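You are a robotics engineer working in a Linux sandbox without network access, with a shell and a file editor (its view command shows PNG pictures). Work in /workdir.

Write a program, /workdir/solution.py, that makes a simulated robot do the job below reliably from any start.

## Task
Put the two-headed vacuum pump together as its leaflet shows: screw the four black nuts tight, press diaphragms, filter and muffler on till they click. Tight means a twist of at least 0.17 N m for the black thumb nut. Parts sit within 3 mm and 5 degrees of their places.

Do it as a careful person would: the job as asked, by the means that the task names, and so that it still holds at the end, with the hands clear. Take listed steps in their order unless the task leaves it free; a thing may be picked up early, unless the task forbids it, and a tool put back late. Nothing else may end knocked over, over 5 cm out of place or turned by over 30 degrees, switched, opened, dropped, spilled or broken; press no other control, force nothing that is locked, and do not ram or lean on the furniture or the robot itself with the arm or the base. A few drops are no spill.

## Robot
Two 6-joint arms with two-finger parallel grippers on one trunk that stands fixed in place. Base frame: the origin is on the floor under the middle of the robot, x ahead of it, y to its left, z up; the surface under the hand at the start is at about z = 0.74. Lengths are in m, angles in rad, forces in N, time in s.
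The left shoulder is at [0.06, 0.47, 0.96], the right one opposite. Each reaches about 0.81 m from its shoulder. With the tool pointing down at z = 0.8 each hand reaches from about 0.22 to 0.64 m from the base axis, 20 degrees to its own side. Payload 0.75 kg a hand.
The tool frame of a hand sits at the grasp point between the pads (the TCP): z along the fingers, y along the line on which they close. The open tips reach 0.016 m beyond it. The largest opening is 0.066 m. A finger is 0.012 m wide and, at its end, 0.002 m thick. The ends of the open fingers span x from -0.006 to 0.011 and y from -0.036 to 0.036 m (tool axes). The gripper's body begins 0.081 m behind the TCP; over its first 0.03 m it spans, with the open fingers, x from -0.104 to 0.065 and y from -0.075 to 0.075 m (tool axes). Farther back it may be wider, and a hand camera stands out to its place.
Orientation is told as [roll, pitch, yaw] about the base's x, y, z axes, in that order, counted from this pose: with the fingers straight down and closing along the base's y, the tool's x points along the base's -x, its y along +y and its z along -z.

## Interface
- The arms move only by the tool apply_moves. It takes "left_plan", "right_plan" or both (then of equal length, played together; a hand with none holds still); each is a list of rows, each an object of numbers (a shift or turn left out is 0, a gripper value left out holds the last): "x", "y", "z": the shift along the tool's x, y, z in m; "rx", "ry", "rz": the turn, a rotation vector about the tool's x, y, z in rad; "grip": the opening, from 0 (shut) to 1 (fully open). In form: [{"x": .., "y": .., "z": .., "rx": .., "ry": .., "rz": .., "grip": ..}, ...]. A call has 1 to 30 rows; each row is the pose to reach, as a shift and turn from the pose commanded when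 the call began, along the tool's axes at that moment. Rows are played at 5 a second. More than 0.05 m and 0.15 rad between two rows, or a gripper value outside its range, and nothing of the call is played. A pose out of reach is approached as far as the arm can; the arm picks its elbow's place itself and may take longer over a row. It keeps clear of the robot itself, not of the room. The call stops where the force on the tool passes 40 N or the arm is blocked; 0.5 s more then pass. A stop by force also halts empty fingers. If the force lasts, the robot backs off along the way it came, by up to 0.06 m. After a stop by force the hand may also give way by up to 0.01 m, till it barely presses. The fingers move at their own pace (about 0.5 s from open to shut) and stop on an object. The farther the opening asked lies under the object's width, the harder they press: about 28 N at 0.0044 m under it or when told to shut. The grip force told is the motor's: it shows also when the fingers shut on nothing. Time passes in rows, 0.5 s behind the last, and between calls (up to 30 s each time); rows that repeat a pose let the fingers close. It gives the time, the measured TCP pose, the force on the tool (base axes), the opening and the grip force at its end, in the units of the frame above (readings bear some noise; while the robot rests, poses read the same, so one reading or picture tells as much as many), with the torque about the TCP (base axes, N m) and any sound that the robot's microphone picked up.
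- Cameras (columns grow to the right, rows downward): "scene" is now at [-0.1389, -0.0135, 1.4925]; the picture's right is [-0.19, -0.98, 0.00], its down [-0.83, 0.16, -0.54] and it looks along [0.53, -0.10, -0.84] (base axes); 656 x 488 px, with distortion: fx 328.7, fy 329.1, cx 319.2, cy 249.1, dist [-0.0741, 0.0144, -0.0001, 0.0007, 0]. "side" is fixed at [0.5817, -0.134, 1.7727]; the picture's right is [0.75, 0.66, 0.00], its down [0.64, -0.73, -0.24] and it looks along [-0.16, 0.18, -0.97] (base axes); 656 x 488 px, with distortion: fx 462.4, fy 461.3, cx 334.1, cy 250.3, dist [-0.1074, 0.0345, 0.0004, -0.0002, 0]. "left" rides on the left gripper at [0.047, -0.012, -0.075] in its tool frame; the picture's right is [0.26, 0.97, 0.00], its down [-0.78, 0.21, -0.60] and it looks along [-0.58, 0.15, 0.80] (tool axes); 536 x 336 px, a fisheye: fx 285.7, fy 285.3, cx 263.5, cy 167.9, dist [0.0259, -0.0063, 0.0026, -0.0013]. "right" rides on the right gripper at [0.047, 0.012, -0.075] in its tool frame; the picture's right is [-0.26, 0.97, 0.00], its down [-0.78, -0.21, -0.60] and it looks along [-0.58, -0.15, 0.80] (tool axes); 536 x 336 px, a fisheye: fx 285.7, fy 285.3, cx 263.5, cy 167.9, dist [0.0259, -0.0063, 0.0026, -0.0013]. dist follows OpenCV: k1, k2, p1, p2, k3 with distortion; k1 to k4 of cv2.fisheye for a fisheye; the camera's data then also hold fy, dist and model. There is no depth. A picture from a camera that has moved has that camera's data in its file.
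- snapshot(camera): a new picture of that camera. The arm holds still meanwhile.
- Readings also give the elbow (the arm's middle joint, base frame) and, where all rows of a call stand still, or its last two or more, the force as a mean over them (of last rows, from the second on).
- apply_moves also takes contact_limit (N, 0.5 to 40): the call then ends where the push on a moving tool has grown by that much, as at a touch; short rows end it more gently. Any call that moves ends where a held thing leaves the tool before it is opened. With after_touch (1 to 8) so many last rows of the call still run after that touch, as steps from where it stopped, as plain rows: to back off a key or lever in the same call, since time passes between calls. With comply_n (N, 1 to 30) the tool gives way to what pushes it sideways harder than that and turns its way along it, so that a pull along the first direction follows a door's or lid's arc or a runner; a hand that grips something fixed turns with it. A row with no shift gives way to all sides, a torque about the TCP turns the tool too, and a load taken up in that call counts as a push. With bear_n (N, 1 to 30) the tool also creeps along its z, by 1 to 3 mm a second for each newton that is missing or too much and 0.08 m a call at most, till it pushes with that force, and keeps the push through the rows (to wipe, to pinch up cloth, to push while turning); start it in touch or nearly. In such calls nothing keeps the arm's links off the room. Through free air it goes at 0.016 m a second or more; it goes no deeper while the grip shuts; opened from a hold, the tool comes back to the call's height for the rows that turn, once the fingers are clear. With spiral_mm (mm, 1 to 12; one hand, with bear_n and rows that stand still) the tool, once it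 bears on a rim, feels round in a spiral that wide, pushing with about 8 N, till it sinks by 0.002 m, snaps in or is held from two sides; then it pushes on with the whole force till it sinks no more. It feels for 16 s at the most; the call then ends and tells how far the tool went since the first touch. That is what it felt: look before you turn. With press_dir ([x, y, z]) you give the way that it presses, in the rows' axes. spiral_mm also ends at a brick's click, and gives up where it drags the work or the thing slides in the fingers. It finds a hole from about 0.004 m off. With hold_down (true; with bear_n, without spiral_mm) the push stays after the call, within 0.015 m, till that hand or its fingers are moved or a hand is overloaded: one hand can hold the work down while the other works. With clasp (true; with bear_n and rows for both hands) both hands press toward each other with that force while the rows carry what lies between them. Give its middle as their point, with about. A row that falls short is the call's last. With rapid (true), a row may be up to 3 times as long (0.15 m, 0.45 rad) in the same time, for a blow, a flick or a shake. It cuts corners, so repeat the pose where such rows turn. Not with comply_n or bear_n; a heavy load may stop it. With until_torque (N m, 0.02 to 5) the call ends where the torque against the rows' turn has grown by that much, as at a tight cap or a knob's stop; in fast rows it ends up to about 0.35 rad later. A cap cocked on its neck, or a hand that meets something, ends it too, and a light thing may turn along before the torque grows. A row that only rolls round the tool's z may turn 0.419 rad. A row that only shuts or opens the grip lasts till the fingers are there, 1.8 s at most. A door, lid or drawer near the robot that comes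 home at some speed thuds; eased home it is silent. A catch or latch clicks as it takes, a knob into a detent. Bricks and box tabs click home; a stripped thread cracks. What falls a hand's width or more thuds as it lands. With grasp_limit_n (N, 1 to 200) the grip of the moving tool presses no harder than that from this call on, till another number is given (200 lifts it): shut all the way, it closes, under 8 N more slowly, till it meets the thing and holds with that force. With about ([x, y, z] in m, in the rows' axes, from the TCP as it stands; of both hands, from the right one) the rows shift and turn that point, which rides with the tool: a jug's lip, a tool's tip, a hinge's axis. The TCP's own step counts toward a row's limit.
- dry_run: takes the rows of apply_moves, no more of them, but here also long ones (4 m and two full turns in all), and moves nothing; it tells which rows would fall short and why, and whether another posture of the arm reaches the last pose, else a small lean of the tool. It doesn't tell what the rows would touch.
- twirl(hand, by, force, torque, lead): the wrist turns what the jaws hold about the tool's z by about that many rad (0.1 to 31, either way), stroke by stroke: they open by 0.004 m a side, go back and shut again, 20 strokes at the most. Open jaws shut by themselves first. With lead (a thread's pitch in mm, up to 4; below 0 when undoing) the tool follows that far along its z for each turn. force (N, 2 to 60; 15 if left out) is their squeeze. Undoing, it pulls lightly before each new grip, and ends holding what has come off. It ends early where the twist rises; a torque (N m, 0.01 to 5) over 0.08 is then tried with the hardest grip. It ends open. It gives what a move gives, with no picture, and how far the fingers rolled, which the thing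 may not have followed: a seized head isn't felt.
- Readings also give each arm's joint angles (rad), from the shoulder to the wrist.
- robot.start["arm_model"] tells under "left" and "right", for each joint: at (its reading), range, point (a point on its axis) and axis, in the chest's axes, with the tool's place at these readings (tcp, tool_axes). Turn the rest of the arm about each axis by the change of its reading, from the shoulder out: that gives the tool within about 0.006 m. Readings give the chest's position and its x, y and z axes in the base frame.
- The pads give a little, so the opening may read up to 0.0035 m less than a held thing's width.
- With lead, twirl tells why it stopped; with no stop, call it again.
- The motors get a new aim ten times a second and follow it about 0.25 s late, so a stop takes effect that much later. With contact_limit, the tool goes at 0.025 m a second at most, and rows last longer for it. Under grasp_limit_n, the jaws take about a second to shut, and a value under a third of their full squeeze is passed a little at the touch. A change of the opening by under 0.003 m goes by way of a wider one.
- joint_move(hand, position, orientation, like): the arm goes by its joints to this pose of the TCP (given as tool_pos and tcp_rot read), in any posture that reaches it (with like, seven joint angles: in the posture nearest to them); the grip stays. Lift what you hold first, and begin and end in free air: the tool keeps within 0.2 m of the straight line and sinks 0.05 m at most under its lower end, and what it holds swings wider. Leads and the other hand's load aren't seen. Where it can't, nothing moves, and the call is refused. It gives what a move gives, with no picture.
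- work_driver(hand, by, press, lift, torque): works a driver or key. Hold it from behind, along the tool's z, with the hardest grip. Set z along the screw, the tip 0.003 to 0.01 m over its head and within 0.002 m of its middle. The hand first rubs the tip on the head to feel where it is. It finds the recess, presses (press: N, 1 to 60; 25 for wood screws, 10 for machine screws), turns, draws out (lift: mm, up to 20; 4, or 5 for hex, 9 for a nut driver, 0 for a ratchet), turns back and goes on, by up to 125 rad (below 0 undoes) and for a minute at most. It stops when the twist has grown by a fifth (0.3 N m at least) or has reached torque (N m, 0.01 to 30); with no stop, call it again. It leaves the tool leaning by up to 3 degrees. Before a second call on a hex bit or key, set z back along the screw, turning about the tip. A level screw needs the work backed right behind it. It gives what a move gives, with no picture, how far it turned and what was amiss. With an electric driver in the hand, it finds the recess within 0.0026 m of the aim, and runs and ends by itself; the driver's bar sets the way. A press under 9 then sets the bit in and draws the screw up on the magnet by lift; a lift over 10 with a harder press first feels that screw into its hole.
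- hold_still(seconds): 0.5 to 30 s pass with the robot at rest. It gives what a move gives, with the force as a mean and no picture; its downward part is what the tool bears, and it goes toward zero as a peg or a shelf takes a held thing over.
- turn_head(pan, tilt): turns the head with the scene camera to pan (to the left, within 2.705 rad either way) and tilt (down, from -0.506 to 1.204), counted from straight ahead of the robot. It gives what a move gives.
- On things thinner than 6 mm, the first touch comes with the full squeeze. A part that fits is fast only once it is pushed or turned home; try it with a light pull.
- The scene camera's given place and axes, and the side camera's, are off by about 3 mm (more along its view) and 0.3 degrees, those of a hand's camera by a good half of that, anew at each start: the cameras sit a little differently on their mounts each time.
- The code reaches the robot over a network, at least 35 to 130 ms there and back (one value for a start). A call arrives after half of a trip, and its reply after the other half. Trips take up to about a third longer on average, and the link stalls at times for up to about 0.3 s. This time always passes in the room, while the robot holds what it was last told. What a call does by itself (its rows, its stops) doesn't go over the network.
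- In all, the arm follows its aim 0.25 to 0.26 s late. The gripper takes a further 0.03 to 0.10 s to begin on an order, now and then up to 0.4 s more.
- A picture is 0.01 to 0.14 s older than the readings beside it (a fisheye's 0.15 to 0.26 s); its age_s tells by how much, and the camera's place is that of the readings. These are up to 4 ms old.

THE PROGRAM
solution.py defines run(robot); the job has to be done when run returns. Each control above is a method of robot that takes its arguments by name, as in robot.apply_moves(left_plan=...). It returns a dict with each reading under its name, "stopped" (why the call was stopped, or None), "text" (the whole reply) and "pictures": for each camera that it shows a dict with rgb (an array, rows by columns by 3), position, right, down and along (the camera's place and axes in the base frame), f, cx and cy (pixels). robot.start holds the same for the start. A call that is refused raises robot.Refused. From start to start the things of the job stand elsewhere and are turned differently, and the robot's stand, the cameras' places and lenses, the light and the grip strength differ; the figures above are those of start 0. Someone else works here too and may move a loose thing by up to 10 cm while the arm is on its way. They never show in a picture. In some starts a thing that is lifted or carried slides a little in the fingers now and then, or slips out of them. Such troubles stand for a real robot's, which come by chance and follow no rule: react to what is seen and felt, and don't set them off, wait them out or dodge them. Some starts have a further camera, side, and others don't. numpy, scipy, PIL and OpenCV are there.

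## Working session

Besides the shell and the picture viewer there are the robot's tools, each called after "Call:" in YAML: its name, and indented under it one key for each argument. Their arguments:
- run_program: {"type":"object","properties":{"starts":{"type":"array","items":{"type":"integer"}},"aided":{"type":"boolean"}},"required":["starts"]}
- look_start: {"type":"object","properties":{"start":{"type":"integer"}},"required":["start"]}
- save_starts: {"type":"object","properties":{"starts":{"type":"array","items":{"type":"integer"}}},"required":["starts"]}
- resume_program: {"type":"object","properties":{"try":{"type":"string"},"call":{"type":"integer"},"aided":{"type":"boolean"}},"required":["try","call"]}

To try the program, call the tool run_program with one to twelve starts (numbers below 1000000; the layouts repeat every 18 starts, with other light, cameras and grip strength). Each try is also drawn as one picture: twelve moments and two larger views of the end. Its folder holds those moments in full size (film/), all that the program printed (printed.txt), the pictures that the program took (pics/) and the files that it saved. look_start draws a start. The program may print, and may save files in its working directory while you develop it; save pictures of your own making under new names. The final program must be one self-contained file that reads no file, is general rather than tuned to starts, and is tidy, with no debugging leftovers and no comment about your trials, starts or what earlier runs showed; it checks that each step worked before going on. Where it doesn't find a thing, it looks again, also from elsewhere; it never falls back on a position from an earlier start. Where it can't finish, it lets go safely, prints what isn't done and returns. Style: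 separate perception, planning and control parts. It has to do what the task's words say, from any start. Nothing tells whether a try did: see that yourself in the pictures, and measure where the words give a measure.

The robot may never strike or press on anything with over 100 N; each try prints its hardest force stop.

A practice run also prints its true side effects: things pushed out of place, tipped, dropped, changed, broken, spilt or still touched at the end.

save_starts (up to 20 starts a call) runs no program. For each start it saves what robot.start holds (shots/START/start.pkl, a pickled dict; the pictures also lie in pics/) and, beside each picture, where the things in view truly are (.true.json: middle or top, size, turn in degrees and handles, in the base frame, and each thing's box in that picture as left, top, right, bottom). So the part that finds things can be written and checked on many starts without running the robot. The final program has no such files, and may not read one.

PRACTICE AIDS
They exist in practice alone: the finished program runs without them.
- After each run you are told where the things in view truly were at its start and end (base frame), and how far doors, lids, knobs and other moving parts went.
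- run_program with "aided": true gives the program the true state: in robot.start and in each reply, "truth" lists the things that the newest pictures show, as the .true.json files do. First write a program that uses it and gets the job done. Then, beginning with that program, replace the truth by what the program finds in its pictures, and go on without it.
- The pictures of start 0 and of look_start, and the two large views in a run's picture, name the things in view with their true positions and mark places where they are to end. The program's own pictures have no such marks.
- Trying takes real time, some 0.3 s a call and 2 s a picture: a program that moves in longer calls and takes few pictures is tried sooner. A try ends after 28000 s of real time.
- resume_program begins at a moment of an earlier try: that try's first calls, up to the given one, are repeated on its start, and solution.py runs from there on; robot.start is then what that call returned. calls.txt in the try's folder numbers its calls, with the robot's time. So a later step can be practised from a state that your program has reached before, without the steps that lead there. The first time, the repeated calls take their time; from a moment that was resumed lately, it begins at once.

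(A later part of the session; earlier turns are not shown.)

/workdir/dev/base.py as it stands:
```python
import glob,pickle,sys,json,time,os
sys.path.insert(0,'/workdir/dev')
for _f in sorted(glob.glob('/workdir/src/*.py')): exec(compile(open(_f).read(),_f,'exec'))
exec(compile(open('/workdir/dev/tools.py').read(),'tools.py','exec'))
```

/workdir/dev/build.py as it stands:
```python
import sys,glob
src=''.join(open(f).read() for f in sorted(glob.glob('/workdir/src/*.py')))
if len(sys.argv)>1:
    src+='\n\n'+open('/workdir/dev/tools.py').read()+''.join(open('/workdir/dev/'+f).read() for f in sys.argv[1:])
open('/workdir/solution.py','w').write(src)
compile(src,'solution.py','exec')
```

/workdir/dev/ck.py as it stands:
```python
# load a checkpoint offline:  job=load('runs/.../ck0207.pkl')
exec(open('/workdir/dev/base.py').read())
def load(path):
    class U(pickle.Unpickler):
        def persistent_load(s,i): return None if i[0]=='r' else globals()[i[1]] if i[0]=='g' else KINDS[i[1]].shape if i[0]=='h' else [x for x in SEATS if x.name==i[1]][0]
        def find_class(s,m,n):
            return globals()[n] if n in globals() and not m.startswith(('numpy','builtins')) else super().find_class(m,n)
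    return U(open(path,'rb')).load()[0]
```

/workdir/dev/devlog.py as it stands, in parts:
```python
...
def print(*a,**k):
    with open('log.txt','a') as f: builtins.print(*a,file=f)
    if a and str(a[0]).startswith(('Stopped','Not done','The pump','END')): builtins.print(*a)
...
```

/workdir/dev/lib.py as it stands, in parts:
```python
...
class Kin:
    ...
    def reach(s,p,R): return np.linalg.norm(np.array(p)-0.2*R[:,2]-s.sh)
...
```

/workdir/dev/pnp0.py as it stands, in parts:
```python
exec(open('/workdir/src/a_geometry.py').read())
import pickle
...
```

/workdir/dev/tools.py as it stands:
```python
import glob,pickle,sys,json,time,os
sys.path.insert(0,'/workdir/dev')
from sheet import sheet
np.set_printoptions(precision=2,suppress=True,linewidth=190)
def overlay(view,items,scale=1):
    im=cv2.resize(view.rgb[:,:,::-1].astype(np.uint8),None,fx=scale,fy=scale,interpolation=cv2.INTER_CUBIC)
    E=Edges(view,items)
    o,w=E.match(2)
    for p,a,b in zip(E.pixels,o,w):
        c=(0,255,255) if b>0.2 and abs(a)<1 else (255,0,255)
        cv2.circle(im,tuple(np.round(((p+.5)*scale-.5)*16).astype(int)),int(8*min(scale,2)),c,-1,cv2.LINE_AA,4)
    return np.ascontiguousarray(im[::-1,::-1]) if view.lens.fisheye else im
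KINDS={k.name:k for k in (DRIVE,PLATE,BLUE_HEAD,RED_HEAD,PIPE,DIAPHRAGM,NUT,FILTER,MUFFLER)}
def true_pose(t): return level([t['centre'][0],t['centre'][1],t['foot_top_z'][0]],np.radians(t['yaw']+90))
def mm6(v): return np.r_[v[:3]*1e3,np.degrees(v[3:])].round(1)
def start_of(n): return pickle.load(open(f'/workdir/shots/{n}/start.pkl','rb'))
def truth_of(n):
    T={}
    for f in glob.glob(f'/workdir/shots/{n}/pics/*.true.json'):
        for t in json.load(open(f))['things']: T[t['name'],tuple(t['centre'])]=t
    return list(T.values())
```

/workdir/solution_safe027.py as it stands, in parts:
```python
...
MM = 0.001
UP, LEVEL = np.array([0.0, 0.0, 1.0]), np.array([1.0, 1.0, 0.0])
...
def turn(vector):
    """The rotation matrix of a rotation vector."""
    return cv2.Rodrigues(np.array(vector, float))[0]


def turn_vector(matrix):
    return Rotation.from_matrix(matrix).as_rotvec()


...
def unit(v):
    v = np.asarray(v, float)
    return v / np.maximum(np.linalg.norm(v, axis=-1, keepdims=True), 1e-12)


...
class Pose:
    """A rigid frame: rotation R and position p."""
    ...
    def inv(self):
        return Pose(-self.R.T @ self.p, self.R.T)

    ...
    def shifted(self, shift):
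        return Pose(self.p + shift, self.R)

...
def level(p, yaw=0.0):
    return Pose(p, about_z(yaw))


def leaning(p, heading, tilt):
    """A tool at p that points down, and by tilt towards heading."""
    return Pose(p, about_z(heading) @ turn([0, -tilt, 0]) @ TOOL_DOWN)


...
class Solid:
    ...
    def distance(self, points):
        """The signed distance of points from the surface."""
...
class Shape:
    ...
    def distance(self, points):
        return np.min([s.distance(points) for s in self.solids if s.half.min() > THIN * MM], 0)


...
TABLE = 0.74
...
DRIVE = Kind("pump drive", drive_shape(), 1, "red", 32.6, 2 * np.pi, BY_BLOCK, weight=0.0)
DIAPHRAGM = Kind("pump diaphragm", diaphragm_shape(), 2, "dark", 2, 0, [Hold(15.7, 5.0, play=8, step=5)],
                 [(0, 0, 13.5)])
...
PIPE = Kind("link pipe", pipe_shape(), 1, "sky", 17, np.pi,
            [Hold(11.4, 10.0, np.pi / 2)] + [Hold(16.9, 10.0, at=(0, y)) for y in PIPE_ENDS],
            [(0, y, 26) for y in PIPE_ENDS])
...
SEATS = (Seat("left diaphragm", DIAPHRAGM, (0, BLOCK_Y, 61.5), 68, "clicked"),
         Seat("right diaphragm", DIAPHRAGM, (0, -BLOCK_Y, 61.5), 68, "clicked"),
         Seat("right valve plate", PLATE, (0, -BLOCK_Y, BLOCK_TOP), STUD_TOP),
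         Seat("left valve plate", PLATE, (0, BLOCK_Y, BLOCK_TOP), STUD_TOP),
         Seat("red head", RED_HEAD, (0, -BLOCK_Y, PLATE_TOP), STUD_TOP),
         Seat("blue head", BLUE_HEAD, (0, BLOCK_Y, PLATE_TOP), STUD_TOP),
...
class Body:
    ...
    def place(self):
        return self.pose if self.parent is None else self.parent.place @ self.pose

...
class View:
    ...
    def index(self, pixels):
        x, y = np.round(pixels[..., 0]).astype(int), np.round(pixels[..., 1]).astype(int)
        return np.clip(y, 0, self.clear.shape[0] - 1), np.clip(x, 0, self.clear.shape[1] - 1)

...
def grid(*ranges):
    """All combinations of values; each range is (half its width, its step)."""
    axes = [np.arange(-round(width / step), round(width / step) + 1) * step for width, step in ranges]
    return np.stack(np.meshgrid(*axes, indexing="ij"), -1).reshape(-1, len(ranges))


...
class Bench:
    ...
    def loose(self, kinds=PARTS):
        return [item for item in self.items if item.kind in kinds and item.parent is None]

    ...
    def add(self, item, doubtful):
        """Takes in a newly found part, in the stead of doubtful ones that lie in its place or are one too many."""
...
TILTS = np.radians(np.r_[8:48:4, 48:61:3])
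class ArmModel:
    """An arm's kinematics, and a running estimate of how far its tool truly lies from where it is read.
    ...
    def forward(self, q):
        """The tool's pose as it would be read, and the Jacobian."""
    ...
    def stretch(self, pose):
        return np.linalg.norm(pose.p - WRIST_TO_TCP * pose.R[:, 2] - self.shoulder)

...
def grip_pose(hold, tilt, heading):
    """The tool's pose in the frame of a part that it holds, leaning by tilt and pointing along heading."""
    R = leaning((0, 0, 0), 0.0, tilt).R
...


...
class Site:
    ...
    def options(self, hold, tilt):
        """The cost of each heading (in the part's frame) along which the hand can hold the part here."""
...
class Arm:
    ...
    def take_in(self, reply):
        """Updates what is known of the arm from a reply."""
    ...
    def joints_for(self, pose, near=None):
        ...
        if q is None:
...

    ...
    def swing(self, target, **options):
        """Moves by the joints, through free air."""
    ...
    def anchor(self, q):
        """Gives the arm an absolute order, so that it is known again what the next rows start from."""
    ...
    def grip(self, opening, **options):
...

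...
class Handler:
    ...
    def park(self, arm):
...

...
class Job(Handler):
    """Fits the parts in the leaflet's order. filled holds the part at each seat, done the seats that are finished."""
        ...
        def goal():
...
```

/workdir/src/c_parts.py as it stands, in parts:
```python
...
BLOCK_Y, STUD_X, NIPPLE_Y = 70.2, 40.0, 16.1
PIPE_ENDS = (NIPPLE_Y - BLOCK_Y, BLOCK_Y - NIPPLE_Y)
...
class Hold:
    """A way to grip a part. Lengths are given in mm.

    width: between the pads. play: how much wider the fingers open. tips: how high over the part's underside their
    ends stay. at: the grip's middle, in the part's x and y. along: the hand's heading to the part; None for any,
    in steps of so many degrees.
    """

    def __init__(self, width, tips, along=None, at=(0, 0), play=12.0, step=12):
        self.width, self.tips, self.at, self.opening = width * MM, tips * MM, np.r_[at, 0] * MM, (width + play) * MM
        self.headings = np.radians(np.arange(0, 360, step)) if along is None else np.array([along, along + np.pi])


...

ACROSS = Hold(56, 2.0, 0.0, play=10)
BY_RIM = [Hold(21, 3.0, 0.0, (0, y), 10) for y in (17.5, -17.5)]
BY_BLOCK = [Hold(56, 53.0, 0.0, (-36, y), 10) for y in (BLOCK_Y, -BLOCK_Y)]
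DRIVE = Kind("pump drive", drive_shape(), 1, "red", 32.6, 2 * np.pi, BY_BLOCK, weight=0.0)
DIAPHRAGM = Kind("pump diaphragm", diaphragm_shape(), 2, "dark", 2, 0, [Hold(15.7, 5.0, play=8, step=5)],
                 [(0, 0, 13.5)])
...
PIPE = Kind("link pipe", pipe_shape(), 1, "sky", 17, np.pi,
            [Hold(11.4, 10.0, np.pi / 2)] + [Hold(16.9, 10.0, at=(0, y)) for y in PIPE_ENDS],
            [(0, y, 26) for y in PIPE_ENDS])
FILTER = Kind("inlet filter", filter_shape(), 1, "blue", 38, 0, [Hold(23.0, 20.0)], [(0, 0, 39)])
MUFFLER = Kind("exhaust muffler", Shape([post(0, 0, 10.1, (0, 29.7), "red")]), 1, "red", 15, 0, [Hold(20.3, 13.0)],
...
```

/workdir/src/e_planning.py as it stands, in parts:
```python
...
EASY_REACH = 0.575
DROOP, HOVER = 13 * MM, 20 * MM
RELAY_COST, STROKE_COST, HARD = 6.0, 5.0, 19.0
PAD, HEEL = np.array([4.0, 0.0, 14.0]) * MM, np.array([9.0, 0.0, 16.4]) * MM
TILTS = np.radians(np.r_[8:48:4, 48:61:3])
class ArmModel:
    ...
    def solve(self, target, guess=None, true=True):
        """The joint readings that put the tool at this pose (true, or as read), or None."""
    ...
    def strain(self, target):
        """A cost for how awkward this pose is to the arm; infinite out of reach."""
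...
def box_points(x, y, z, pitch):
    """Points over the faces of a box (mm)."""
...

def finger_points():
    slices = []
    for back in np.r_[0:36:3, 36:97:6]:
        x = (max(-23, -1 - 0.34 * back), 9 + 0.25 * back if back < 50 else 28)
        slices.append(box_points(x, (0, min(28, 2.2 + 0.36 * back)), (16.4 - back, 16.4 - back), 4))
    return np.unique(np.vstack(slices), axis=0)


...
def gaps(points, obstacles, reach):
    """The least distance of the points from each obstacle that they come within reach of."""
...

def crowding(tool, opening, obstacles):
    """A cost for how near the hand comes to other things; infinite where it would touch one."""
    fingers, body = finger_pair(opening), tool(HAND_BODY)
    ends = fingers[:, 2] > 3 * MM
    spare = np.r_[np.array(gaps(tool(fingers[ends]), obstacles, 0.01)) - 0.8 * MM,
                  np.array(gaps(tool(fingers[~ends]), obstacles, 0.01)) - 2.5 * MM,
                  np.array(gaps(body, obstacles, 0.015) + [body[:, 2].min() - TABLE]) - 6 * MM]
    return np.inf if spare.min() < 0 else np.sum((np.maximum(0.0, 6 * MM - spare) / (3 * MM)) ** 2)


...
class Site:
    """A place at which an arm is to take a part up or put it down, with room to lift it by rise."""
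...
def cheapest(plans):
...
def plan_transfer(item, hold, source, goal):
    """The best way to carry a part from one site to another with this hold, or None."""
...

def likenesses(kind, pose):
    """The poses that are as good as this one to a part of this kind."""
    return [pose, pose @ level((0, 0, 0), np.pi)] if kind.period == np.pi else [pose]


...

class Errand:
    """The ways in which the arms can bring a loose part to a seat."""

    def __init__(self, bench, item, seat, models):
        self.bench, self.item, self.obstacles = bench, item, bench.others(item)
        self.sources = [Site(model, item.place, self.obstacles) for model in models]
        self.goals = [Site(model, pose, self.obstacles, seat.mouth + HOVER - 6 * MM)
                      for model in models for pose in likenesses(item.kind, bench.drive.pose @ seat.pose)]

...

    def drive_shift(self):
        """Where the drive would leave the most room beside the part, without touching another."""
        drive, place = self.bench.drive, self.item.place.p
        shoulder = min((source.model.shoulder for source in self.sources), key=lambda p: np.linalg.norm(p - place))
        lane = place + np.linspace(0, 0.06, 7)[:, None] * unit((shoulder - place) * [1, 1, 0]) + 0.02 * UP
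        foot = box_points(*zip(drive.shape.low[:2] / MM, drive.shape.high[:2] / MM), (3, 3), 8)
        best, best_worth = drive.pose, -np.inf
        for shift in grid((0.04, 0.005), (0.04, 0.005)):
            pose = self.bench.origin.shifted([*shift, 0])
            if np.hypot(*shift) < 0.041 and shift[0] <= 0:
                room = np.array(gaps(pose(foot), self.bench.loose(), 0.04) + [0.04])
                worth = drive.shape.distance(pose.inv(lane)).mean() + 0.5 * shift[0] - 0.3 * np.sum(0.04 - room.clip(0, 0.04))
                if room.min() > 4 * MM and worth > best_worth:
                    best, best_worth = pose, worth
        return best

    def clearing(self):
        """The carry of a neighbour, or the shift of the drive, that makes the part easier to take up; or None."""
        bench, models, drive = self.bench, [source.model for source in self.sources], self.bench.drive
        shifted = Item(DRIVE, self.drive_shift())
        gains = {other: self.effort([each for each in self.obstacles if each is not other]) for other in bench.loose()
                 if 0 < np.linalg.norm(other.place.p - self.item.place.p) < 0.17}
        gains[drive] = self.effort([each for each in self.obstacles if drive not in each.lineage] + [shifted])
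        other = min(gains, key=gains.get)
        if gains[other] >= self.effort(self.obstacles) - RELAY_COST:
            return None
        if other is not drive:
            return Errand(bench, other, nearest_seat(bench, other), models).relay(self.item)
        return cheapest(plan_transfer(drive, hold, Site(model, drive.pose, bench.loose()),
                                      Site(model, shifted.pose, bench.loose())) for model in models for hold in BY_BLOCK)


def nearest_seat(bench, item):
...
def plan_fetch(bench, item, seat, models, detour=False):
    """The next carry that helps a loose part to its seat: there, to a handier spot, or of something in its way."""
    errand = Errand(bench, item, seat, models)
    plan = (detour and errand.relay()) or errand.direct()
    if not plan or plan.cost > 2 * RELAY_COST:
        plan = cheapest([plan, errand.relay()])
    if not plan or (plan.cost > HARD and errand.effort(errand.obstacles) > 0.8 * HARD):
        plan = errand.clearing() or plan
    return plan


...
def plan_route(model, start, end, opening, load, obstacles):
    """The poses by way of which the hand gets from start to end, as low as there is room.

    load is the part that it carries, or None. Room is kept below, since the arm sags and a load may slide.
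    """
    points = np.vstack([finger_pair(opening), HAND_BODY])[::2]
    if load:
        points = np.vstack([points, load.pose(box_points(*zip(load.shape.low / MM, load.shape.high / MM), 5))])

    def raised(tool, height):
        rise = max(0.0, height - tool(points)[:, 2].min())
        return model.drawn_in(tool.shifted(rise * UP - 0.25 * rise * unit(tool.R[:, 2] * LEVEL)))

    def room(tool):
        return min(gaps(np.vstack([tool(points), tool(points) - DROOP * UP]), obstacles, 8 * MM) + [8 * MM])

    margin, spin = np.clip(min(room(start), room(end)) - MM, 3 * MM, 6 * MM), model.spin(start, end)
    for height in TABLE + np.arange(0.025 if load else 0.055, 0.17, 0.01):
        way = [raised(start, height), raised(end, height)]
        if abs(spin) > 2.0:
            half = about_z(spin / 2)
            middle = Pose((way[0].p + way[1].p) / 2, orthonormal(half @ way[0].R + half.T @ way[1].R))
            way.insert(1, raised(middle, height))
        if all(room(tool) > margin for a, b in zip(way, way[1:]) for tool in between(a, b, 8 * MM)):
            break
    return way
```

```bash
cd /workdir
cat > dev/x_reach.py <<'E'

def run(robot):
    job=Job(robot)
    for arm in job.arms: job.park(arm)
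    for arm,sg in zip(job.arms,(1,-1)):
        m=arm.model; h=-0.62*sg
        def pose(st,tilt,z):
            R=leaning((0,0,0),h,tilt).R; dz=z-0.2*R[2,2]-m.shoulder[2]
            w=m.shoulder+np.r_[np.sqrt(st**2-dz**2)*np.array([np.cos(h),np.sin(h)]),dz]
            return Pose(w+0.2*R[:,2],R)
        base=pose(0.56,1.0,0.90)
        arm.swing(base); arm.anchor(arm.joints_for(base))
        for st in (0.58,0.588,0.592,0.596,0.599,0.602,0.604,0.607):
            t=pose(st,1.0,0.90); loc=m.forward(arm.order)[0].inv@t
            row=dict(zip(("x","y","z","rx","ry","rz"),np.r_[loc.p,turn_vector(loc.R)].tolist()))
            print(arm.side,st,'DRY',robot.dry_run(**{arm.side+'_plan':[row]})['text'][:300].replace('\n',' | '))
            r=robot.apply_moves(**{arm.side+'_plan':[row]*3}); arm.take_in(r)
            print('   got stretch',round(m.stretch(arm.reading),4),'q',arm.q,[l for l in r['text'].split('\n') if l and not l.startswith(('time_s','left_','right_','chest','head'))][:3])
            loc=loc.inv; row=dict(zip(("x","y","z","rx","ry","rz"),np.r_[loc.p,turn_vector(loc.R)].tolist()))
            arm.take_in(robot.apply_moves(**{arm.side+'_plan':[row]*3}))
            print('   back: order-q',((arm.order-arm.q)*1e3).round())
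            arm.anchor(arm.joints_for(base))
        job.park(arm)
E
python3 dev/build.py x_reach.py
```

```text
(no output)
```

Call:
run_program:
  starts: [50]
  aided: true

```text
start 50: the program ran to its end; ended at 81 s after 76 calls; force stops 0; side effects: none; picture: runs/028_start50/film.png
truly, at the start (base frame, m): valve plate middle [0.545, 0.137, 0.745], turned -82.0 degrees; blue pump head middle [0.464, -0.285, 0.752], turned -68.0 degrees; valve plate middle [0.526, -0.19, 0.745], turned -82.0 degrees; red pump head middle [0.465, 0.247, 0.752], turned -95.0 degrees; link pipe middle [0.443, -0.035, 0.753], turned -92.0 degrees; pump diaphragm middle [0.655, 0.1, 0.747], turned -62.0 degrees; black thumb nut middle [0.371, 0.022, 0.747], turned -116.0 degrees; black thumb nut middle [0.447, 0.135, 0.747], turned -100.0 degrees; pump diaphragm middle [0.636, -0.13, 0.747], turned -97.0 degrees; black thumb nut middle [0.369, -0.091, 0.747], turned -107.0 degrees; black thumb nut middle [0.422, -0.188, 0.747], turned -54.0 degrees; inlet filter middle [0.698, -0.297, 0.76], turned -86.0 degrees; exhaust muffler middle [0.677, 0.185, 0.755], turned -93.0 degrees; pump drive middle [0.54, -0.025, 0.79], turned -90.0 degrees
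truly, at the end (base frame, m): valve plate middle [0.545, 0.137, 0.745], turned -82.0 degrees; blue pump head middle [0.464, -0.285, 0.752], turned -68.0 degrees; valve plate middle [0.526, -0.19, 0.745], turned -82.0 degrees; red pump head middle [0.465, 0.247, 0.752], turned -95.0 degrees; link pipe middle [0.443, -0.035, 0.753], turned -92.0 degrees; pump diaphragm middle [0.655, 0.1, 0.747], turned -62.0 degrees; black thumb nut middle [0.371, 0.022, 0.747], turned -116.0 degrees; black thumb nut middle [0.447, 0.135, 0.747], turned -100.0 degrees; pump diaphragm middle [0.636, -0.13, 0.747], turned -97.0 degrees; black thumb nut middle [0.369, -0.091, 0.747], turned -107.0 degrees; black thumb nut middle [0.422, -0.188, 0.747], turned -54.0 degrees; inlet filter middle [0.698, -0.297, 0.76], turned -86.0 degrees; exhaust muffler middle [0.677, 0.185, 0.755], turned -93.0 degrees; ejector silencer middle [0.43, -0.575, 0.754], turned -90.0 degrees; cup stem middle [0.56, -0.445, 0.769], turned 90.0 degrees; cup stem middle [0.56, -0.485, 0.769], turned 90.0 degrees
truly, parts that move: second light switch rocker turns from -7 (shut) to 7 (open) degrees: 7 at the start, 7 to 7 on the way, 7 at the end
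 row 1 (row 1: joint 2 at its end (1 is at the shoulder); short by 0.003 m and 0.0 rad; no clear posture reaches the last pose from here)
   got stretch 0.6029 q [ 0.62  1.22  0.39 -0.    0.57  0.  ] ['left hand out of reach, approached as far as the arm can: row 1 (row 1: joint 2 at its end (1 is at the shoulder); short by 0.003 m and 0.0 rad)', "left joints allow a turn about the tool's z of: [2.967, -2.967]"]
   back: order-q [ -0.  -6. -41.   3.  13.  -3.]
right 0.58 DRY every row is in reach
   got stretch 0.5779 q [ 0.62  1.01  0.81  0.01  0.35 -0.01] ["right joints allow a turn about the tool's z of: [2.967, -2.967]"]
   back: order-q [  0. -51.  -5.  -3.  -6.   3.]
right 0.588 DRY every row is in reach
   got stretch 0.586 q [ 0.62  1.06  0.71  0.01  0.4  -0.01] ["right joints allow a turn about the tool's z of: [2.967, -2.967]"]
   back: order-q [  0. -52.  -8.  -7.  -1.  10.]
right 0.592 DRY every row is in reach
   got stretch 0.5901 q [ 0.62  1.09  0.65 -0.    0.43 -0.  ] ["right joints allow a turn about the tool's z of: [2.967, -2.967]"]
   back: order-q [  1. -54.  -0.   2.  -8.  -1.]
right 0.596 DRY every row is in reach
   got stretch 0.5953 q [ 0.62  1.13  0.57  0.    0.47 -0.01] ["right joints allow a turn about the tool's z of: [2.967, -2.967]"]
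   back: order-q [  0. -55.  -2.   2.  -4.  -1.]
right 0.599 DRY every row is in reach
   got stretch 0.5967 q [ 0.62  1.14  0.54 -0.    0.48 -0.  ] ["right joints allow a turn about the tool's z of: [2.967, -2.967]"]
   back: order-q [ -0. -55.  -6.  -0.  -2.   1.]
right 0.602 DRY every row is in reach
   got stretch 0.5994 q [ 0.62  1.17  0.48  0.    0.51 -0.01] ["right joints allow a turn about the tool's z of: [2.967, -2.967]"]
   back: order-q [ -0. -49. -11.   2.  -1.  -2.]
right 0.604 DRY every row is in reach
   got stretch 0.6033 q [ 0.62  1.22  0.38  0.    0.56 -0.01] ["right joints allow a turn about the tool's z of: [2.967, -2.967]"]
   back: order-q [ -0. -55.  -2.   5.  -6.  -4.]
right 0.607 DRY right hand would fall short: row 1 (row 1: joint 2 at its end (1 is at the shoulder); short by 0.003 m and 0.0 rad; no clear posture reaches the last pose from here)
   got stretch 0.6034 q [ 0.62  1.22  0.38  0.    0.57 -0.  ] ['right hand out of reach, approached as far as the arm can: row 1 (row 1: joint 2 at its end (1 is at the shoulder); short by 0.004 m and 0.0 rad)', "right joints allow a turn about the tool's z of: [2.967, -2.967]"]
   back: order-q [ -1. -33. -40.   5.  12.  -4.]
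```

```bash
cd /workdir; cut -c1-230 runs/028_start50/printed.txt | head -26; python3 - <<'E'
exec(open('/workdir/dev/base.py').read())
m=ArmModel(start_of(0),'left'); print(m.limits, m.shoulder)
E
```

```text
left 0.58 DRY every row is in reach
   got stretch 0.5787 q [ 0.62  1.01  0.79 -0.    0.36  0.  ] ["left joints allow a turn about the tool's z of: [2.967, -2.967]"]
   back: order-q [  1. -51.  -8.  -3.  -2.   4.]
left 0.588 DRY every row is in reach
   got stretch 0.5876 q [ 0.62  1.06  0.69 -0.01  0.41  0.01] ["left joints allow a turn about the tool's z of: [2.967, -2.967]"]
   back: order-q [  1. -61.  10.   2. -12.  -1.]
left 0.592 DRY every row is in reach
   got stretch 0.5933 q [ 0.62  1.1   0.6  -0.    0.45 -0.  ] ["left joints allow a turn about the tool's z of: [2.967, -2.967]"]
   back: order-q [  1. -58.  -6.  -1. -14.   3.]
left 0.596 DRY every row is in reach
   got stretch 0.5945 q [ 0.62  1.11  0.58  0.    0.45 -0.  ] ["left joints allow a turn about the tool's z of: [2.967, -2.967]"]
   back: order-q [  1. -48. -33.  -9.   1.  11.]
left 0.599 DRY every row is in reach
   got stretch 0.5988 q [ 0.62  1.17  0.5   0.    0.5  -0.  ] ["left joints allow a turn about the tool's z of: [2.967, -2.967]"]
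   back: order-q [  1. -39. -23.  -7.   1.   9.]
left 0.602 DRY every row is in reach
   got stretch 0.6015 q [ 0.62  1.22  0.43 -0.    0.54  0.  ] ["left joints allow a turn about the tool's z of: [2.967, -2.967]"]
   back: order-q [  1. -13. -35.  -7.  12.   8.]
left 0.604 DRY every row is in reach
   got stretch 0.6024 q [ 0.62  1.24  0.4  -0.    0.56  0.  ] ["left joints allow a turn about the tool's z of: [2.967, -2.967]"]
   back: order-q [ -0.  -5. -32.   5.  15.  -5.]
left 0.607 DRY left hand would fall short: row 1 (row 1: joint 2 at its end (1 is at the shoulder); short by 0.003 m and 0.0 rad; no clear posture reaches the last pose from here)
   got stretch 0.6029 q [ 0.62  1.22  0.39 -0.    0.57  0.  ] ['left hand out of reach, approached as far as the arm can: row 1 (row 1: joint 2 at its end (1 is at the shoulder); short by 0.003 m and 0.0 rad)', "left joints allow 
   back: order-q [ -0.  -6. -41.   3.  13.  -3.]
right 0.58 DRY every row is in reach
   got stretch 0.5779 q [ 0.62  1.01  0.81  0.01  0.35 -0.01] ["right joints allow a turn about the tool's z of: [2.967, -2.967]"]
[[-3.05  3.05]
 [-1.82  1.22]
 [ 0.03  3.11]
 [-3.05  3.05]
 [-1.83  2.2 ]
 [-3.05  3.05]] [0.06 0.47 0.96]
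```

```bash
cd /workdir
python3 - <<'E'
import re
def sub(f,a,b,n=1):
    p='/workdir/src/'+f; s=open(p).read(); assert s.count(a)>=1,(f,a); assert n!=1 or s.count(a)==1,(f,a,s.count(a)); open(p,'w').write(s.replace(a,b))
sub('c_parts.py','''    ends stay. at: the grip's middle, in the part's x and y. along: the hand's heading to the part; None for any,
    in steps of so many degrees.
    """

    def __init__(self, width, tips, along=None, at=(0, 0), play=12.0, step=12):
        self.width, self.tips, self.at, self.opening = width * MM, tips * MM, np.r_[at, 0] * MM, (width + play) * MM
        self.headings = np.radians(np.arange(0, 360, step)) if along is None else np.array([along, along + np.pi])
''','''    ends stay. at: the grip's middle, in the part's x and y. headings: those that the hand may have to the part,
    in degrees; their opposites serve as well.
    """

    def __init__(self, width, tips, headings=range(0, 180, 12), at=(0, 0), play=12.0):
        self.width, self.tips, self.at, self.opening = width * MM, tips * MM, np.r_[at, 0] * MM, (width + play) * MM
        self.headings = np.radians(np.r_[headings, np.add(headings, 180)])
''')
sub('c_parts.py','ACROSS = Hold(56, 2.0, 0.0, play=10)','ACROSS = Hold(56, 2.0, [0], play=10)')
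sub('c_parts.py','Hold(21, 3.0, 0.0, (0, y), 10)','Hold(21, 3.0, [0], (0, y), 10)')
sub('c_parts.py','BY_BLOCK = [Hold(56, 53.0, 0.0, (-36, y), 10) for y in (BLOCK_Y, -BLOCK_Y)]','BY_BLOCK = [Hold(56, 53.0, [0], (-36, y), 10) for y in (BLOCK_Y, -BLOCK_Y)]\nBY_ELBOW = [Hold(16.9, 8.0, range(66, 115, 12), (0, y)) for y in PIPE_ENDS]')
sub('c_parts.py','[Hold(15.7, 5.0, play=8, step=5)],','[Hold(15.7, 5.0, range(0, 180, 5), play=8)],')
sub('c_parts.py','''np.pi,
            [Hold(11.4, 10.0, np.pi / 2)] + [Hold(16.9, 10.0, at=(0, y)) for y in PIPE_ENDS],
''','''np.pi, [Hold(11.4, 10.0, [90])] + BY_ELBOW,
''')
sub('e_planning.py','''def likenesses(kind, pose):''','''class Raking(Transfer):
    """A carry of the link pipe, whose far elbow is set down behind a part and draws it along by pull."""

    def __init__(self, cost, pipe, model, hold, grip, goal, part, pull):
        super().__init__(cost, pipe, model, hold, grip, goal)
        self.part, self.pull, self.hook = part, pull, -hold.at


def plan_raking(source, pipe, part, pull, obstacles):
    """The best way for the arm of this site to take up the pipe there and to draw a part along by pull, or None."""
    back = np.arange(0.01, 0.09, MM)[:, None] * -unit(pull)
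    behind = back[np.argmax(part.shape.distance(back @ part.place.R + MM * UP) > HOOK_RADIUS + 3 * MM)]
    hook, pull = part.place.p + behind + HOOK_HEIGHT * UP, pull + 0.012 * unit(pull)
    body, plans = surface_points(pipe.shape), []
    for hold in BY_ELBOW:
        side = np.sign(hold.at[1])
        for heading in source.model.heading(hook) + np.radians(np.arange(-60, 61, 10)):
            pose = level(hook, heading + side * np.pi / 2) @ Pose(R=turn([side * HOOK_PITCH, 0, 0])) @ Pose(hold.at)
            if min(gaps(pose(body), obstacles + [part], 0.01) + gaps(pose(body) + pull, obstacles, 0.01) + [1]) > 2 * MM:
                start, end = Site(source.model, pose, obstacles, HOVER), Site(source.model, pose.shifted(pull), obstacles)
                plan = plan_transfer(pipe, hold, source, start, end)
                plans += [Raking(plan.cost, pipe, source.model, hold, plan.grip, pose, part, pull)] if plan else []
    return cheapest(plans)


def likenesses(kind, pose):''')
E
grep -n "plan_transfer" src/*.py
```

```text
src/e_planning.py:234:def plan_transfer(item, hold, source, goal):
src/e_planning.py:272:                plan = plan_transfer(pipe, hold, source, start, end)
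src/e_planning.py:311:        return cheapest(plan_transfer(self.item, self.item.kind.holds[0], source, goal)
src/e_planning.py:323:            second = cheapest(plan_transfer(item, main, Site(goal.model, spot, self.obstacles), goal) for goal in goals)
src/e_planning.py:324:            first = second and cheapest(plan_transfer(item, hold, source, Site(source.model, pose, self.obstacles))
src/e_planning.py:366:        return cheapest(plan_transfer(drive, hold, Site(model, drive.pose, bench.loose()),
src/e_planning.py:389:    return cheapest(plan_transfer(item, touch, site, site) for site in sites)
```

```bash
cd /workdir; diff -r src_old5 src
```

```text
diff -r src_old5/c_parts.py src/c_parts.py
60,61c60,61
<     ends stay. at: the grip's middle, in the part's x and y. along: the hand's heading to the part; None for any,
<     in steps of so many degrees.
---
>     ends stay. at: the grip's middle, in the part's x and y. headings: those that the hand may have to the part,
>     in degrees; their opposites serve as well.
64c64
<     def __init__(self, width, tips, along=None, at=(0, 0), play=12.0, step=12):
---
>     def __init__(self, width, tips, headings=range(0, 180, 12), at=(0, 0), play=12.0):
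66c66
<         self.headings = np.radians(np.arange(0, 360, step)) if along is None else np.array([along, along + np.pi])
---
>         self.headings = np.radians(np.r_[headings, np.add(headings, 180)])
84,86c84,87
< ACROSS = Hold(56, 2.0, 0.0, play=10)
< BY_RIM = [Hold(21, 3.0, 0.0, (0, y), 10) for y in (17.5, -17.5)]
< BY_BLOCK = [Hold(56, 53.0, 0.0, (-36, y), 10) for y in (BLOCK_Y, -BLOCK_Y)]
---
> ACROSS = Hold(56, 2.0, [0], play=10)
> BY_RIM = [Hold(21, 3.0, [0], (0, y), 10) for y in (17.5, -17.5)]
> BY_BLOCK = [Hold(56, 53.0, [0], (-36, y), 10) for y in (BLOCK_Y, -BLOCK_Y)]
> BY_ELBOW = [Hold(16.9, 8.0, range(66, 115, 12), (0, y)) for y in PIPE_ENDS]
88c89
< DIAPHRAGM = Kind("pump diaphragm", diaphragm_shape(), 2, "dark", 2, 0, [Hold(15.7, 5.0, play=8, step=5)],
---
> DIAPHRAGM = Kind("pump diaphragm", diaphragm_shape(), 2, "dark", 2, 0, [Hold(15.7, 5.0, range(0, 180, 5), play=8)],
96,97c97
< PIPE = Kind("link pipe", pipe_shape(), 1, "sky", 17, np.pi,
<             [Hold(11.4, 10.0, np.pi / 2)] + [Hold(16.9, 10.0, at=(0, y)) for y in PIPE_ENDS],
---
> PIPE = Kind("link pipe", pipe_shape(), 1, "sky", 17, np.pi, [Hold(11.4, 10.0, [90])] + BY_ELBOW,
diff -r src_old5/e_planning.py src/e_planning.py
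251a252,276
> class Raking(Transfer):
>     """A carry of the link pipe, whose far elbow is set down behind a part and draws it along by pull."""
> 
>     def __init__(self, cost, pipe, model, hold, grip, goal, part, pull):
>         super().__init__(cost, pipe, model, hold, grip, goal)
>         self.part, self.pull, self.hook = part, pull, -hold.at
> 
> 
> def plan_raking(source, pipe, part, pull, obstacles):
>     """The best way for the arm of this site to take up the pipe there and to draw a part along by pull, or None."""
>     back = np.arange(0.01, 0.09, MM)[:, None] * -unit(pull)
>     behind = back[np.argmax(part.shape.distance(back @ part.place.R + MM * UP) > HOOK_RADIUS + 3 * MM)]
>     hook, pull = part.place.p + behind + HOOK_HEIGHT * UP, pull + 0.012 * unit(pull)
>     body, plans = surface_points(pipe.shape), []
>     for hold in BY_ELBOW:
>         side = np.sign(hold.at[1])
>         for heading in source.model.heading(hook) + np.radians(np.arange(-60, 61, 10)):
>             pose = level(hook, heading + side * np.pi / 2) @ Pose(R=turn([side * HOOK_PITCH, 0, 0])) @ Pose(hold.at)
>             if min(gaps(pose(body), obstacles + [part], 0.01) + gaps(pose(body) + pull, obstacles, 0.01) + [1]) > 2 * MM:
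>                 start, end = Site(source.model, pose, obstacles, HOVER), Site(source.model, pose.shifted(pull), obstacles)
>                 plan = plan_transfer(pipe, hold, source, start, end)
>                 plans += [Raking(plan.cost, pipe, source.model, hold, plan.grip, pose, part, pull)] if plan else []
>     return cheapest(plans)
> 
> 
```

```bash
cd /workdir; cat > dev/ed.py <<'E'
def sub(f,a,b):
    p='/workdir/src/'+f; s=open(p).read(); assert s.count(a)==1,(f,a,s.count(a)); open(p,'w').write(s.replace(a,b))
def cut(f,a,b,new):
    """replace from the start of a up to (not including) b"""
    p='/workdir/src/'+f; s=open(p).read(); assert s.count(a)==1,(f,a,s.count(a)); i=s.index(a); j=s.index(b,i+1) if b else len(s); open(p,'w').write(s[:i]+new+s[j:])
E
python3 - <<'E'
exec(open('/workdir/dev/ed.py').read())
cut('e_planning.py','class Raking(Transfer):','def likenesses(kind, pose):','''class Sweep(Site):
    """A site from which the held part is drawn along by pull."""

    def __init__(self, model, pose, obstacles, pull):
        super().__init__(model, pose, obstacles, HOVER)
        self.pull = pull

    def cost(self, tool, opening):
        cost = super().cost(tool, opening)
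        if np.isinf(cost):
            return cost
        way = [tool.shifted(share * self.pull) for share in (0.3, 0.6, 1.0)]
        return cost + self.model.strain(way[-1]) + max(crowding(each, opening, self.obstacles) for each in way)


class Raking(Transfer):
    """A carry of the link pipe, whose far elbow is set down behind a part as a hook and draws it along by pull."""

    def __init__(self, carry, part, pull):
        super().__init__(carry.cost, carry.item, carry.model, carry.hold, carry.grip, carry.goal)
        self.part, self.pull, self.hook = part, pull, -carry.hold.at


def plan_raking(source, pipe, part, pull):
    """The best way for the arm of this site to take the pipe up there and to draw a part along by pull, or None."""
    back = np.arange(0.01, 0.09, MM)[:, None] * -unit(pull)
    behind = back[np.argmax(part.shape.distance(back @ part.place.R + MM * UP) > 12 * MM)]
    hook, pull = part.place.p + behind + HOOK_HEIGHT * UP, pull + 0.015 * unit(pull)
    others, carries = [other for other in source.bench_items if other is not part], []
    for hold in BY_ELBOW:
        side = np.sign(hold.at[1])
        for heading in source.model.heading(hook) + np.radians(np.arange(-60, 61, 10)):
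            pose = level(hook, heading + side * np.pi / 2) @ Pose(R=turn([side * HOOK_PITCH, 0, 0])) @ Pose(hold.at)
            if leeway(pose(hull_points(pipe.shape, 5)), pull, others) > 3 * MM:
                carries.append(plan_transfer(pipe, hold, source, Sweep(source.model, pose, others, pull)))
    return cheapest(carries) and Raking(cheapest(carries), part, pull)


'''.replace("source.bench_items","obstacles").replace("def plan_raking(source, pipe, part, pull):","def plan_raking(source, pipe, part, pull, obstacles):"))
sub('e_planning.py','''def finger_points():''','''def hull_points(shape, pitch):
    """Points over the faces of the box round a shape, this many mm apart."""
    return box_points(*zip(shape.low / MM, shape.high / MM), pitch)


def finger_points():''')
sub('e_planning.py','''load.pose(box_points(*zip(load.shape.low / MM, load.shape.high / MM), 5))''','''load.pose(hull_points(load.shape, 5))''')
sub('e_planning.py','''def crowding(tool, opening, obstacles):''','''def leeway(points, shift, obstacles, reach=0.02):
    """The least distance of the points from the obstacles while they are moved by shift, up to reach."""
    return min(gaps(np.vstack([points + share * shift for share in np.linspace(0, 1, 8)]), obstacles, reach) + [reach])


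def crowding(tool, opening, obstacles):''')
sub('e_planning.py','''DROOP, HOVER = 13 * MM, 20 * MM
''','''DROOP, HOVER = 13 * MM, 20 * MM
HOOK_HEIGHT, HOOK_PITCH = 6 * MM, 0.12
''')
cut('e_planning.py','    def drive_shift(self):','    def clearing(self):','''    def drive_shift(self):
        """Where the drive would leave the most room beside the part, without touching another."""
        drive, place = self.bench.drive, self.item.place.p
        shoulder = min((source.model.shoulder for source in self.sources), key=lambda p: np.linalg.norm(p - place))
        foot = box_points(*zip(drive.shape.low[:2] / MM, drive.shape.high[:2] / MM), (3, 3), 8)
        best, best_worth = drive.pose, -np.inf
        for shift in grid((0.04, 0.005), (0.04, 0.005)):
            pose = self.bench.origin.shifted([*shift, 0])
            if np.hypot(*shift) < 0.041 and shift[0] <= 0:
                room = np.clip(gaps(pose(foot), self.bench.loose(), 0.04) + [0.04], 0, 0.04)
                worth = elbow_room(pose, place, shoulder) + 0.5 * shift[0] - 0.3 * np.sum(0.04 - room)
                if room.min() > 4 * MM and worth > best_worth:
                    best, best_worth = pose, worth
        return best

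    def raking(self):
        """The raking that brings a part from beyond the hands' reach to where they have room; or None."""
        bench, item, pulls = self.bench, self.item, []
        pipe = next((other for other in bench.loose([PIPE]) if other is not item), None)
        points = item.place(hull_points(item.shape, 8))
        for pull in np.pad(grid((0.06, 0.015), (0.14, 0.02)), ((0, 0), (0, 1))) if pipe else ():
            room, place = leeway(points + 0.3 * pull, 0.7 * pull, self.obstacles), item.place.p + pull
            for model in (source.model for source in self.sources if room > 3 * MM and np.linalg.norm(pull) > 0.03):
                beyond = max(0.0, np.linalg.norm((place - model.shoulder) * LEVEL) - 0.68)
                worth = min(elbow_room(bench.drive.pose, place, model.shoulder), 0.05) - beyond + 0.5 * room
                pulls.append((worth - 0.1 * np.linalg.norm(pull), model, pull))
        sources = {source.model: Site(source.model, pipe.place, bench.others(pipe)) for source in self.sources if pipe}
        plans = (plan_raking(sources[model], pipe, item, pull, bench.others(pipe))
                 for _, model, pull in sorted(pulls, key=lambda each: -each[0])[:16])
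        return next(filter(None, plans), None)

''')
sub('e_planning.py','''class Errand:''','''def elbow_room(drive_pose, place, shoulder):
    """How far the drive keeps, on average, from the last stretch of a hand's way to a place."""
    lane = place + np.linspace(0, 0.06, 7)[:, None] * unit((shoulder - place) * LEVEL) + 0.02 * UP
    return DRIVE.shape.distance(drive_pose.inv(lane)).mean()


class Errand:''')
sub('e_planning.py','''        plan = errand.clearing() or plan
    return plan
''','''        plan = errand.clearing() or plan
    return plan or errand.raking()
''')
E
cat > dev/t4.py <<'E'
exec(open('/workdir/dev/ck.py').read())
job=load('/workdir/runs/026_start50/ck0007.pkl'); ref=load('/workdir/runs/026_start50/ck0053.pkl')
b=ref.bench; models=ref.models
item=b.loose([DIAPHRAGM])[0]; print(item.place.p,b.drive.pose.p)
def show(p):
    if p is None: return 'NONE'
    s=f"{type(p).__name__} {p.item.kind.name} {'LR'[p.model is models[1]]} cost {p.cost:.0f} tilt {180-np.degrees(p.grip.lean):.0f} to {(p.goal.p*1e3).round()} yaw {np.degrees(p.goal.yaw):.0f}"
    if isinstance(p,Raking):
        t=p.goal@p.grip; s+=f" pull {(p.pull*1e3).round()} tool {(t.p*1e3).round()} head {np.degrees(np.arctan2(t.R[1,2],t.R[0,2])):.0f} q {p.model.solve(t)} st {p.model.stretch(t):.3f}"
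    return s
for x,y in [(659,28),(675,0),(640,-30),(665,-20),(685,15),(660,50),(700,60),(630,0),(720,-20),(750,100)]:
    item.pose=level([x/1e3,y/1e3,TABLE]); t0=time.time()
    e=Errand(b,item,SEATS[1],models); r=e.raking(); t1=time.time()
    print((x,y),show(r),f'{t1-t0:.1f}s')
    p=plan_fetch(b,item,SEATS[1],models); print('    fetch:',show(p)[:90],f'{time.time()-t1:.1f}s',flush=True)
E
python3 dev/t4.py
```

```text
[0.66 0.03 0.74] [ 0.54 -0.02  0.74]
(659, 28) Raking link pipe L cost 19 tilt 44 to [644.  44. 752.] yaw -158 pull [-17. 115.   0.] tool [622.  97. 786.] head -54 q [ 0.51  1.1   0.8   0.42  0.76 -0.77] st 0.563 1.8s
    fetch: Raking link pipe L cost 19 tilt 44 to [644.  44. 752.] yaw -158 pull [-17. 115.   0.] tool 5.6s
(675, 0) NONE 10.7s
    fetch: NONE 12.4s
(640, -30) Raking link pipe R cost 27 tilt 51 to [639. -50. 752.] yaw 179 pull [   0. -135.    0.] tool [ 637. -108.  785.] head 76 q [ 0.42  1.17  0.71  0.7   0.87 -1.36] st 0.589 1.4s
    fetch: Raking link pipe R cost 27 tilt 51 to [639. -50. 752.] yaw 179 pull [   0. -135.    0.] to 4.8s
(665, -20) Raking link pipe R cost 28 tilt 51 to [664. -40. 752.] yaw 179 pull [   0. -155.    0.] tool [659. -98. 785.] head 62 q [ 0.46  1.18  0.71  0.61  0.69 -1.13] st 0.589 1.6s
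    fetch: Raking link pipe R cost 28 tilt 51 to [664. -40. 752.] yaw 179 pull [   0. -155.    0.] to 4.1s
(685, 15) Raking link pipe L cost 25 tilt 51 to [678.  34. 752.] yaw -157 pull [-51. 114.   0.] tool [652.  86. 785.] head -41 q [ 0.54  1.16  0.75  0.26  0.55 -0.46] st 0.568 1.8s
    fetch: Raking link pipe L cost 25 tilt 51 to [678.  34. 752.] yaw -157 pull [-51. 114.   0.] tool 3.7s
(660, 50) Raking link pipe L cost 15 tilt 36 to [637.  62. 752.] yaw -147 pull [-18.  95.   0.] tool [606. 107. 786.] head -42 q [ 0.56  1.05  0.86  0.12  0.81 -0.33] st 0.559 2.7s
    fetch: Raking link pipe L cost 15 tilt 36 to [637.  62. 752.] yaw -147 pull [-18.  95.   0.] tool 6.4s
(700, 60) Raking link pipe L cost 20 tilt 44 to [685.  73. 752.] yaw -133 pull [-71.  71.   0.] tool [642. 111. 786.] head -29 q [ 0.56  1.1   0.81 -0.06  0.66  0.01] st 0.563 2.9s
    fetch: Raking link pipe L cost 20 tilt 44 to [685.  73. 752.] yaw -133 pull [-71.  71.   0.] tool 5.4s
(630, 0) NONE 7.0s
    fetch: NONE 11.0s
(720, -20) NONE 9.1s
    fetch: NONE 10.6s
(750, 100) Raking link pipe L cost 27 tilt 51 to [731. 107. 752.] yaw -118 pull [-72.  48.   0.] tool [679. 133. 785.] head -15 q [ 0.56  1.17  0.73 -0.43  0.6   0.51] st 0.570 2.7s
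    fetch: Raking link pipe L cost 27 tilt 51 to [731. 107. 752.] yaw -118 pull [-72.  48.   0.] tool 4.5s
```

```bash
cd /workdir; cat > dev/t5.py <<'E'
exec(open('/workdir/dev/ck.py').read())
ref=load('/workdir/runs/026_start50/ck0053.pkl')
b=ref.bench; models=ref.models
item=b.loose([DIAPHRAGM])[0]; pipe=b.loose([PIPE])[0]
m=models[0]; hold=BY_ELBOW[1]
src=Site(m,pipe.place,b.others(pipe))
for t in TILTS[6:]: print(round(np.degrees(t)),{round(np.degrees(h)):round(c) for h,c in src.options(hold,t).items()})
x,y=float(sys.argv[1]),float(sys.argv[2]); pitch=float(sys.argv[3])
hook=np.array([x/1e3+.003,y/1e3-.034,TABLE+HOOK_HEIGHT]); others=[o for o in b.others(pipe) if o is not item]
for hd in (-100,-90,-80,-70,-60,-50):
    pose=level(hook,np.radians(hd)+np.pi/2)@Pose(R=turn([pitch,0,0]))@Pose(hold.at)
    print('pipe heading',hd,'leeway',round(leeway(pose(hull_points(pipe.shape,5)),np.array([0,.1,0]),others)*1e3))
    for h in (270,282,294,306):
        o=[]
        for t in np.radians([40,44,48,51,54,57,60]):
            tool=pose@grip_pose(hold,t,np.radians(h)); q=m.solve(tool)
            o.append(f"{m.strain(tool):4.0f}/{crowding(tool,hold.opening,others):4.0f}({m.stretch(tool)*1e3:.0f},{q[1] if q is not None else 0:.2f})")
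        print('  ',hd+h-270,*o)
E
python3 dev/t5.py 675 0 0.12
```

```text
32 {102: 8, 114: 1}
36 {102: 1, 114: 0}
40 {102: 0, 114: 0}
44 {90: 3, 102: 0, 114: 1}
48 {90: 4, 102: 2, 114: 3}
51 {114: 4}
54 {114: 7}
57 {}
60 {}
pipe heading -100 leeway 4
   -100  inf/   0(717,0.00)  inf/   0(714,0.00)  inf/   0(712,0.00)  inf/   0(710,0.00)  inf/   0(709,0.00)  inf/   0(708,0.00)  inf/   1(708,0.00)
   -88  inf/   0(690,0.00)  inf/   0(685,0.00)  inf/   0(681,0.00)  inf/   0(678,0.00)  inf/   0(675,0.00)  inf/   0(673,0.00)  inf/   3(671,0.00)
   -76  inf/   0(667,0.00)  inf/   0(659,0.00)  inf/   0(653,0.00)  inf/   0(648,0.00)  inf/   0(644,0.00)  inf/   0(641,0.00)  inf/   3(638,0.00)
   -64  inf/   0(647,0.00)  inf/   0(638,0.00)  inf/   0(630,0.00)  inf/   0(624,0.00)  inf/   0(619,0.00)  inf/   0(614,0.00)  inf/   2(610,0.00)
pipe heading -90 leeway -2
   -90  inf/   0(680,0.00)  inf/   0(675,0.00)  inf/   0(671,0.00)  inf/   0(668,0.00)  inf/   0(666,0.00)  inf/   0(663,0.00)  inf/   2(662,0.00)
   -78  inf/   0(656,0.00)  inf/   0(649,0.00)  inf/   0(643,0.00)  inf/   0(638,0.00)  inf/   0(634,0.00)  inf/   0(631,0.00)  inf/   2(628,0.00)
   -66  inf/   0(636,0.00)  inf/   0(627,0.00)  inf/   0(619,0.00)  inf/   0(613,0.00)  inf/   0(608,0.00)  inf/   0(603,0.00)  inf/   0(599,0.00)
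   -54  inf/   0(622,0.00)  inf/   0(611,0.00)  inf/   0(601,0.00)  inf/   0(595,0.00)  inf/   0(588,0.00)  inf/   0(583,0.00)  inf/   0(578,0.00)
pipe heading -80 leeway 5
   -80  inf/   0(647,0.00)  inf/   0(640,0.00)  inf/   0(634,0.00)  inf/   0(629,0.00)  inf/   0(625,0.00)  inf/   0(622,0.00)  inf/   1(619,0.00)
   -68  inf/   0(627,0.00)  inf/   0(618,0.00)  inf/   0(609,0.00)  inf/   0(604,0.00)  inf/   0(598,0.00)  inf/   0(594,0.00)  inf/   0(589,0.00)
   -56  inf/   0(612,0.00)  inf/   0(601,0.00)  inf/   0(591,0.00)  inf/   0(584,0.00)  inf/   0(578,0.00)  inf/   0(572,1.22)  inf/   0(567,1.20)
   -44  inf/ inf(603,0.00)  inf/ inf(591,0.00)  inf/ inf(580,0.00)    5/ inf(573,1.19)    1/ inf(566,1.17)    1/ inf(560,1.15)    2/ inf(554,1.14)
pipe heading -70 leeway 20
   -70  inf/   0(619,0.00)  inf/   0(610,0.00)  inf/   0(602,0.00)  inf/   0(596,0.00)  inf/   0(591,0.00)  inf/   0(586,0.00)  inf/   0(582,0.00)
   -58  inf/ inf(603,0.00)  inf/ inf(593,0.00)  inf/ inf(583,0.00)  inf/ inf(576,1.21)    3/ inf(570,1.18)    1/ inf(564,1.17)    0/ inf(559,1.15)
   -46  inf/ inf(594,0.00)  inf/ inf(582,0.00)    2/ inf(571,1.17)    0/ inf(564,1.14)    1/ inf(557,1.11)    1/ inf(550,1.10)    2/ inf(544,1.09)
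   -34  inf/ inf(591,0.00)  inf/ inf(579,1.21)    1/ inf(568,1.15)    0/ inf(560,1.12)    1/ inf(553,1.10)    3/ inf(546,1.09)  inf/ inf(540,1.08)
pipe heading -60 leeway 16
   -60  inf/ inf(597,0.00)  inf/ inf(587,0.00)  inf/ inf(577,1.21)    2/ inf(570,1.17)    0/ inf(563,1.15)    0/ inf(558,1.13)    0/ inf(552,1.12)
   -48  inf/ inf(587,0.00)    4/ inf(576,1.18)    0/ inf(565,1.13)    0/ inf(557,1.10)    1/ inf(550,1.08)    1/ inf(543,1.07)    2/ inf(537,1.06)
   -36  inf/ inf(584,0.00)    1/ inf(572,1.15)    0/ inf(561,1.11)    1/ inf(553,1.08)    2/ inf(545,1.06)    3/ inf(539,1.05)  inf/ inf(533,1.05)
   -24  inf/ inf(588,0.00)    4/ inf(576,1.18)    0/ inf(566,1.13)    0/ inf(558,1.11)    0/ inf(551,1.09)    1/ inf(544,1.08)    1/ inf(539,1.07)
pipe heading -50 leeway 5
   -50  inf/ inf(583,0.00)    1/ inf(572,1.15)    0/ inf(561,1.10)    0/ inf(553,1.08)    1/ inf(546,1.06)    1/ inf(539,1.05)    2/ inf(533,1.05)
   -38  inf/ inf(580,1.19)    0/ inf(567,1.12)    0/ inf(556,1.08)    1/ inf(548,1.06)    2/ inf(541,1.04)  inf/ inf(534,1.03)  inf/ inf(528,1.03)
   -26  inf/ inf(583,1.22)    1/ inf(571,1.15)    0/ inf(560,1.10)    0/ inf(553,1.08)    1/ inf(545,1.06)    1/ inf(539,1.05)    2/ inf(533,1.04)
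   -14  inf/ inf(594,0.00)  inf/ inf(583,0.00)    2/ inf(573,1.17)    0/ inf(566,1.14)    0/ inf(560,1.13)    0/ inf(554,1.11)    0/ inf(548,1.11)
```

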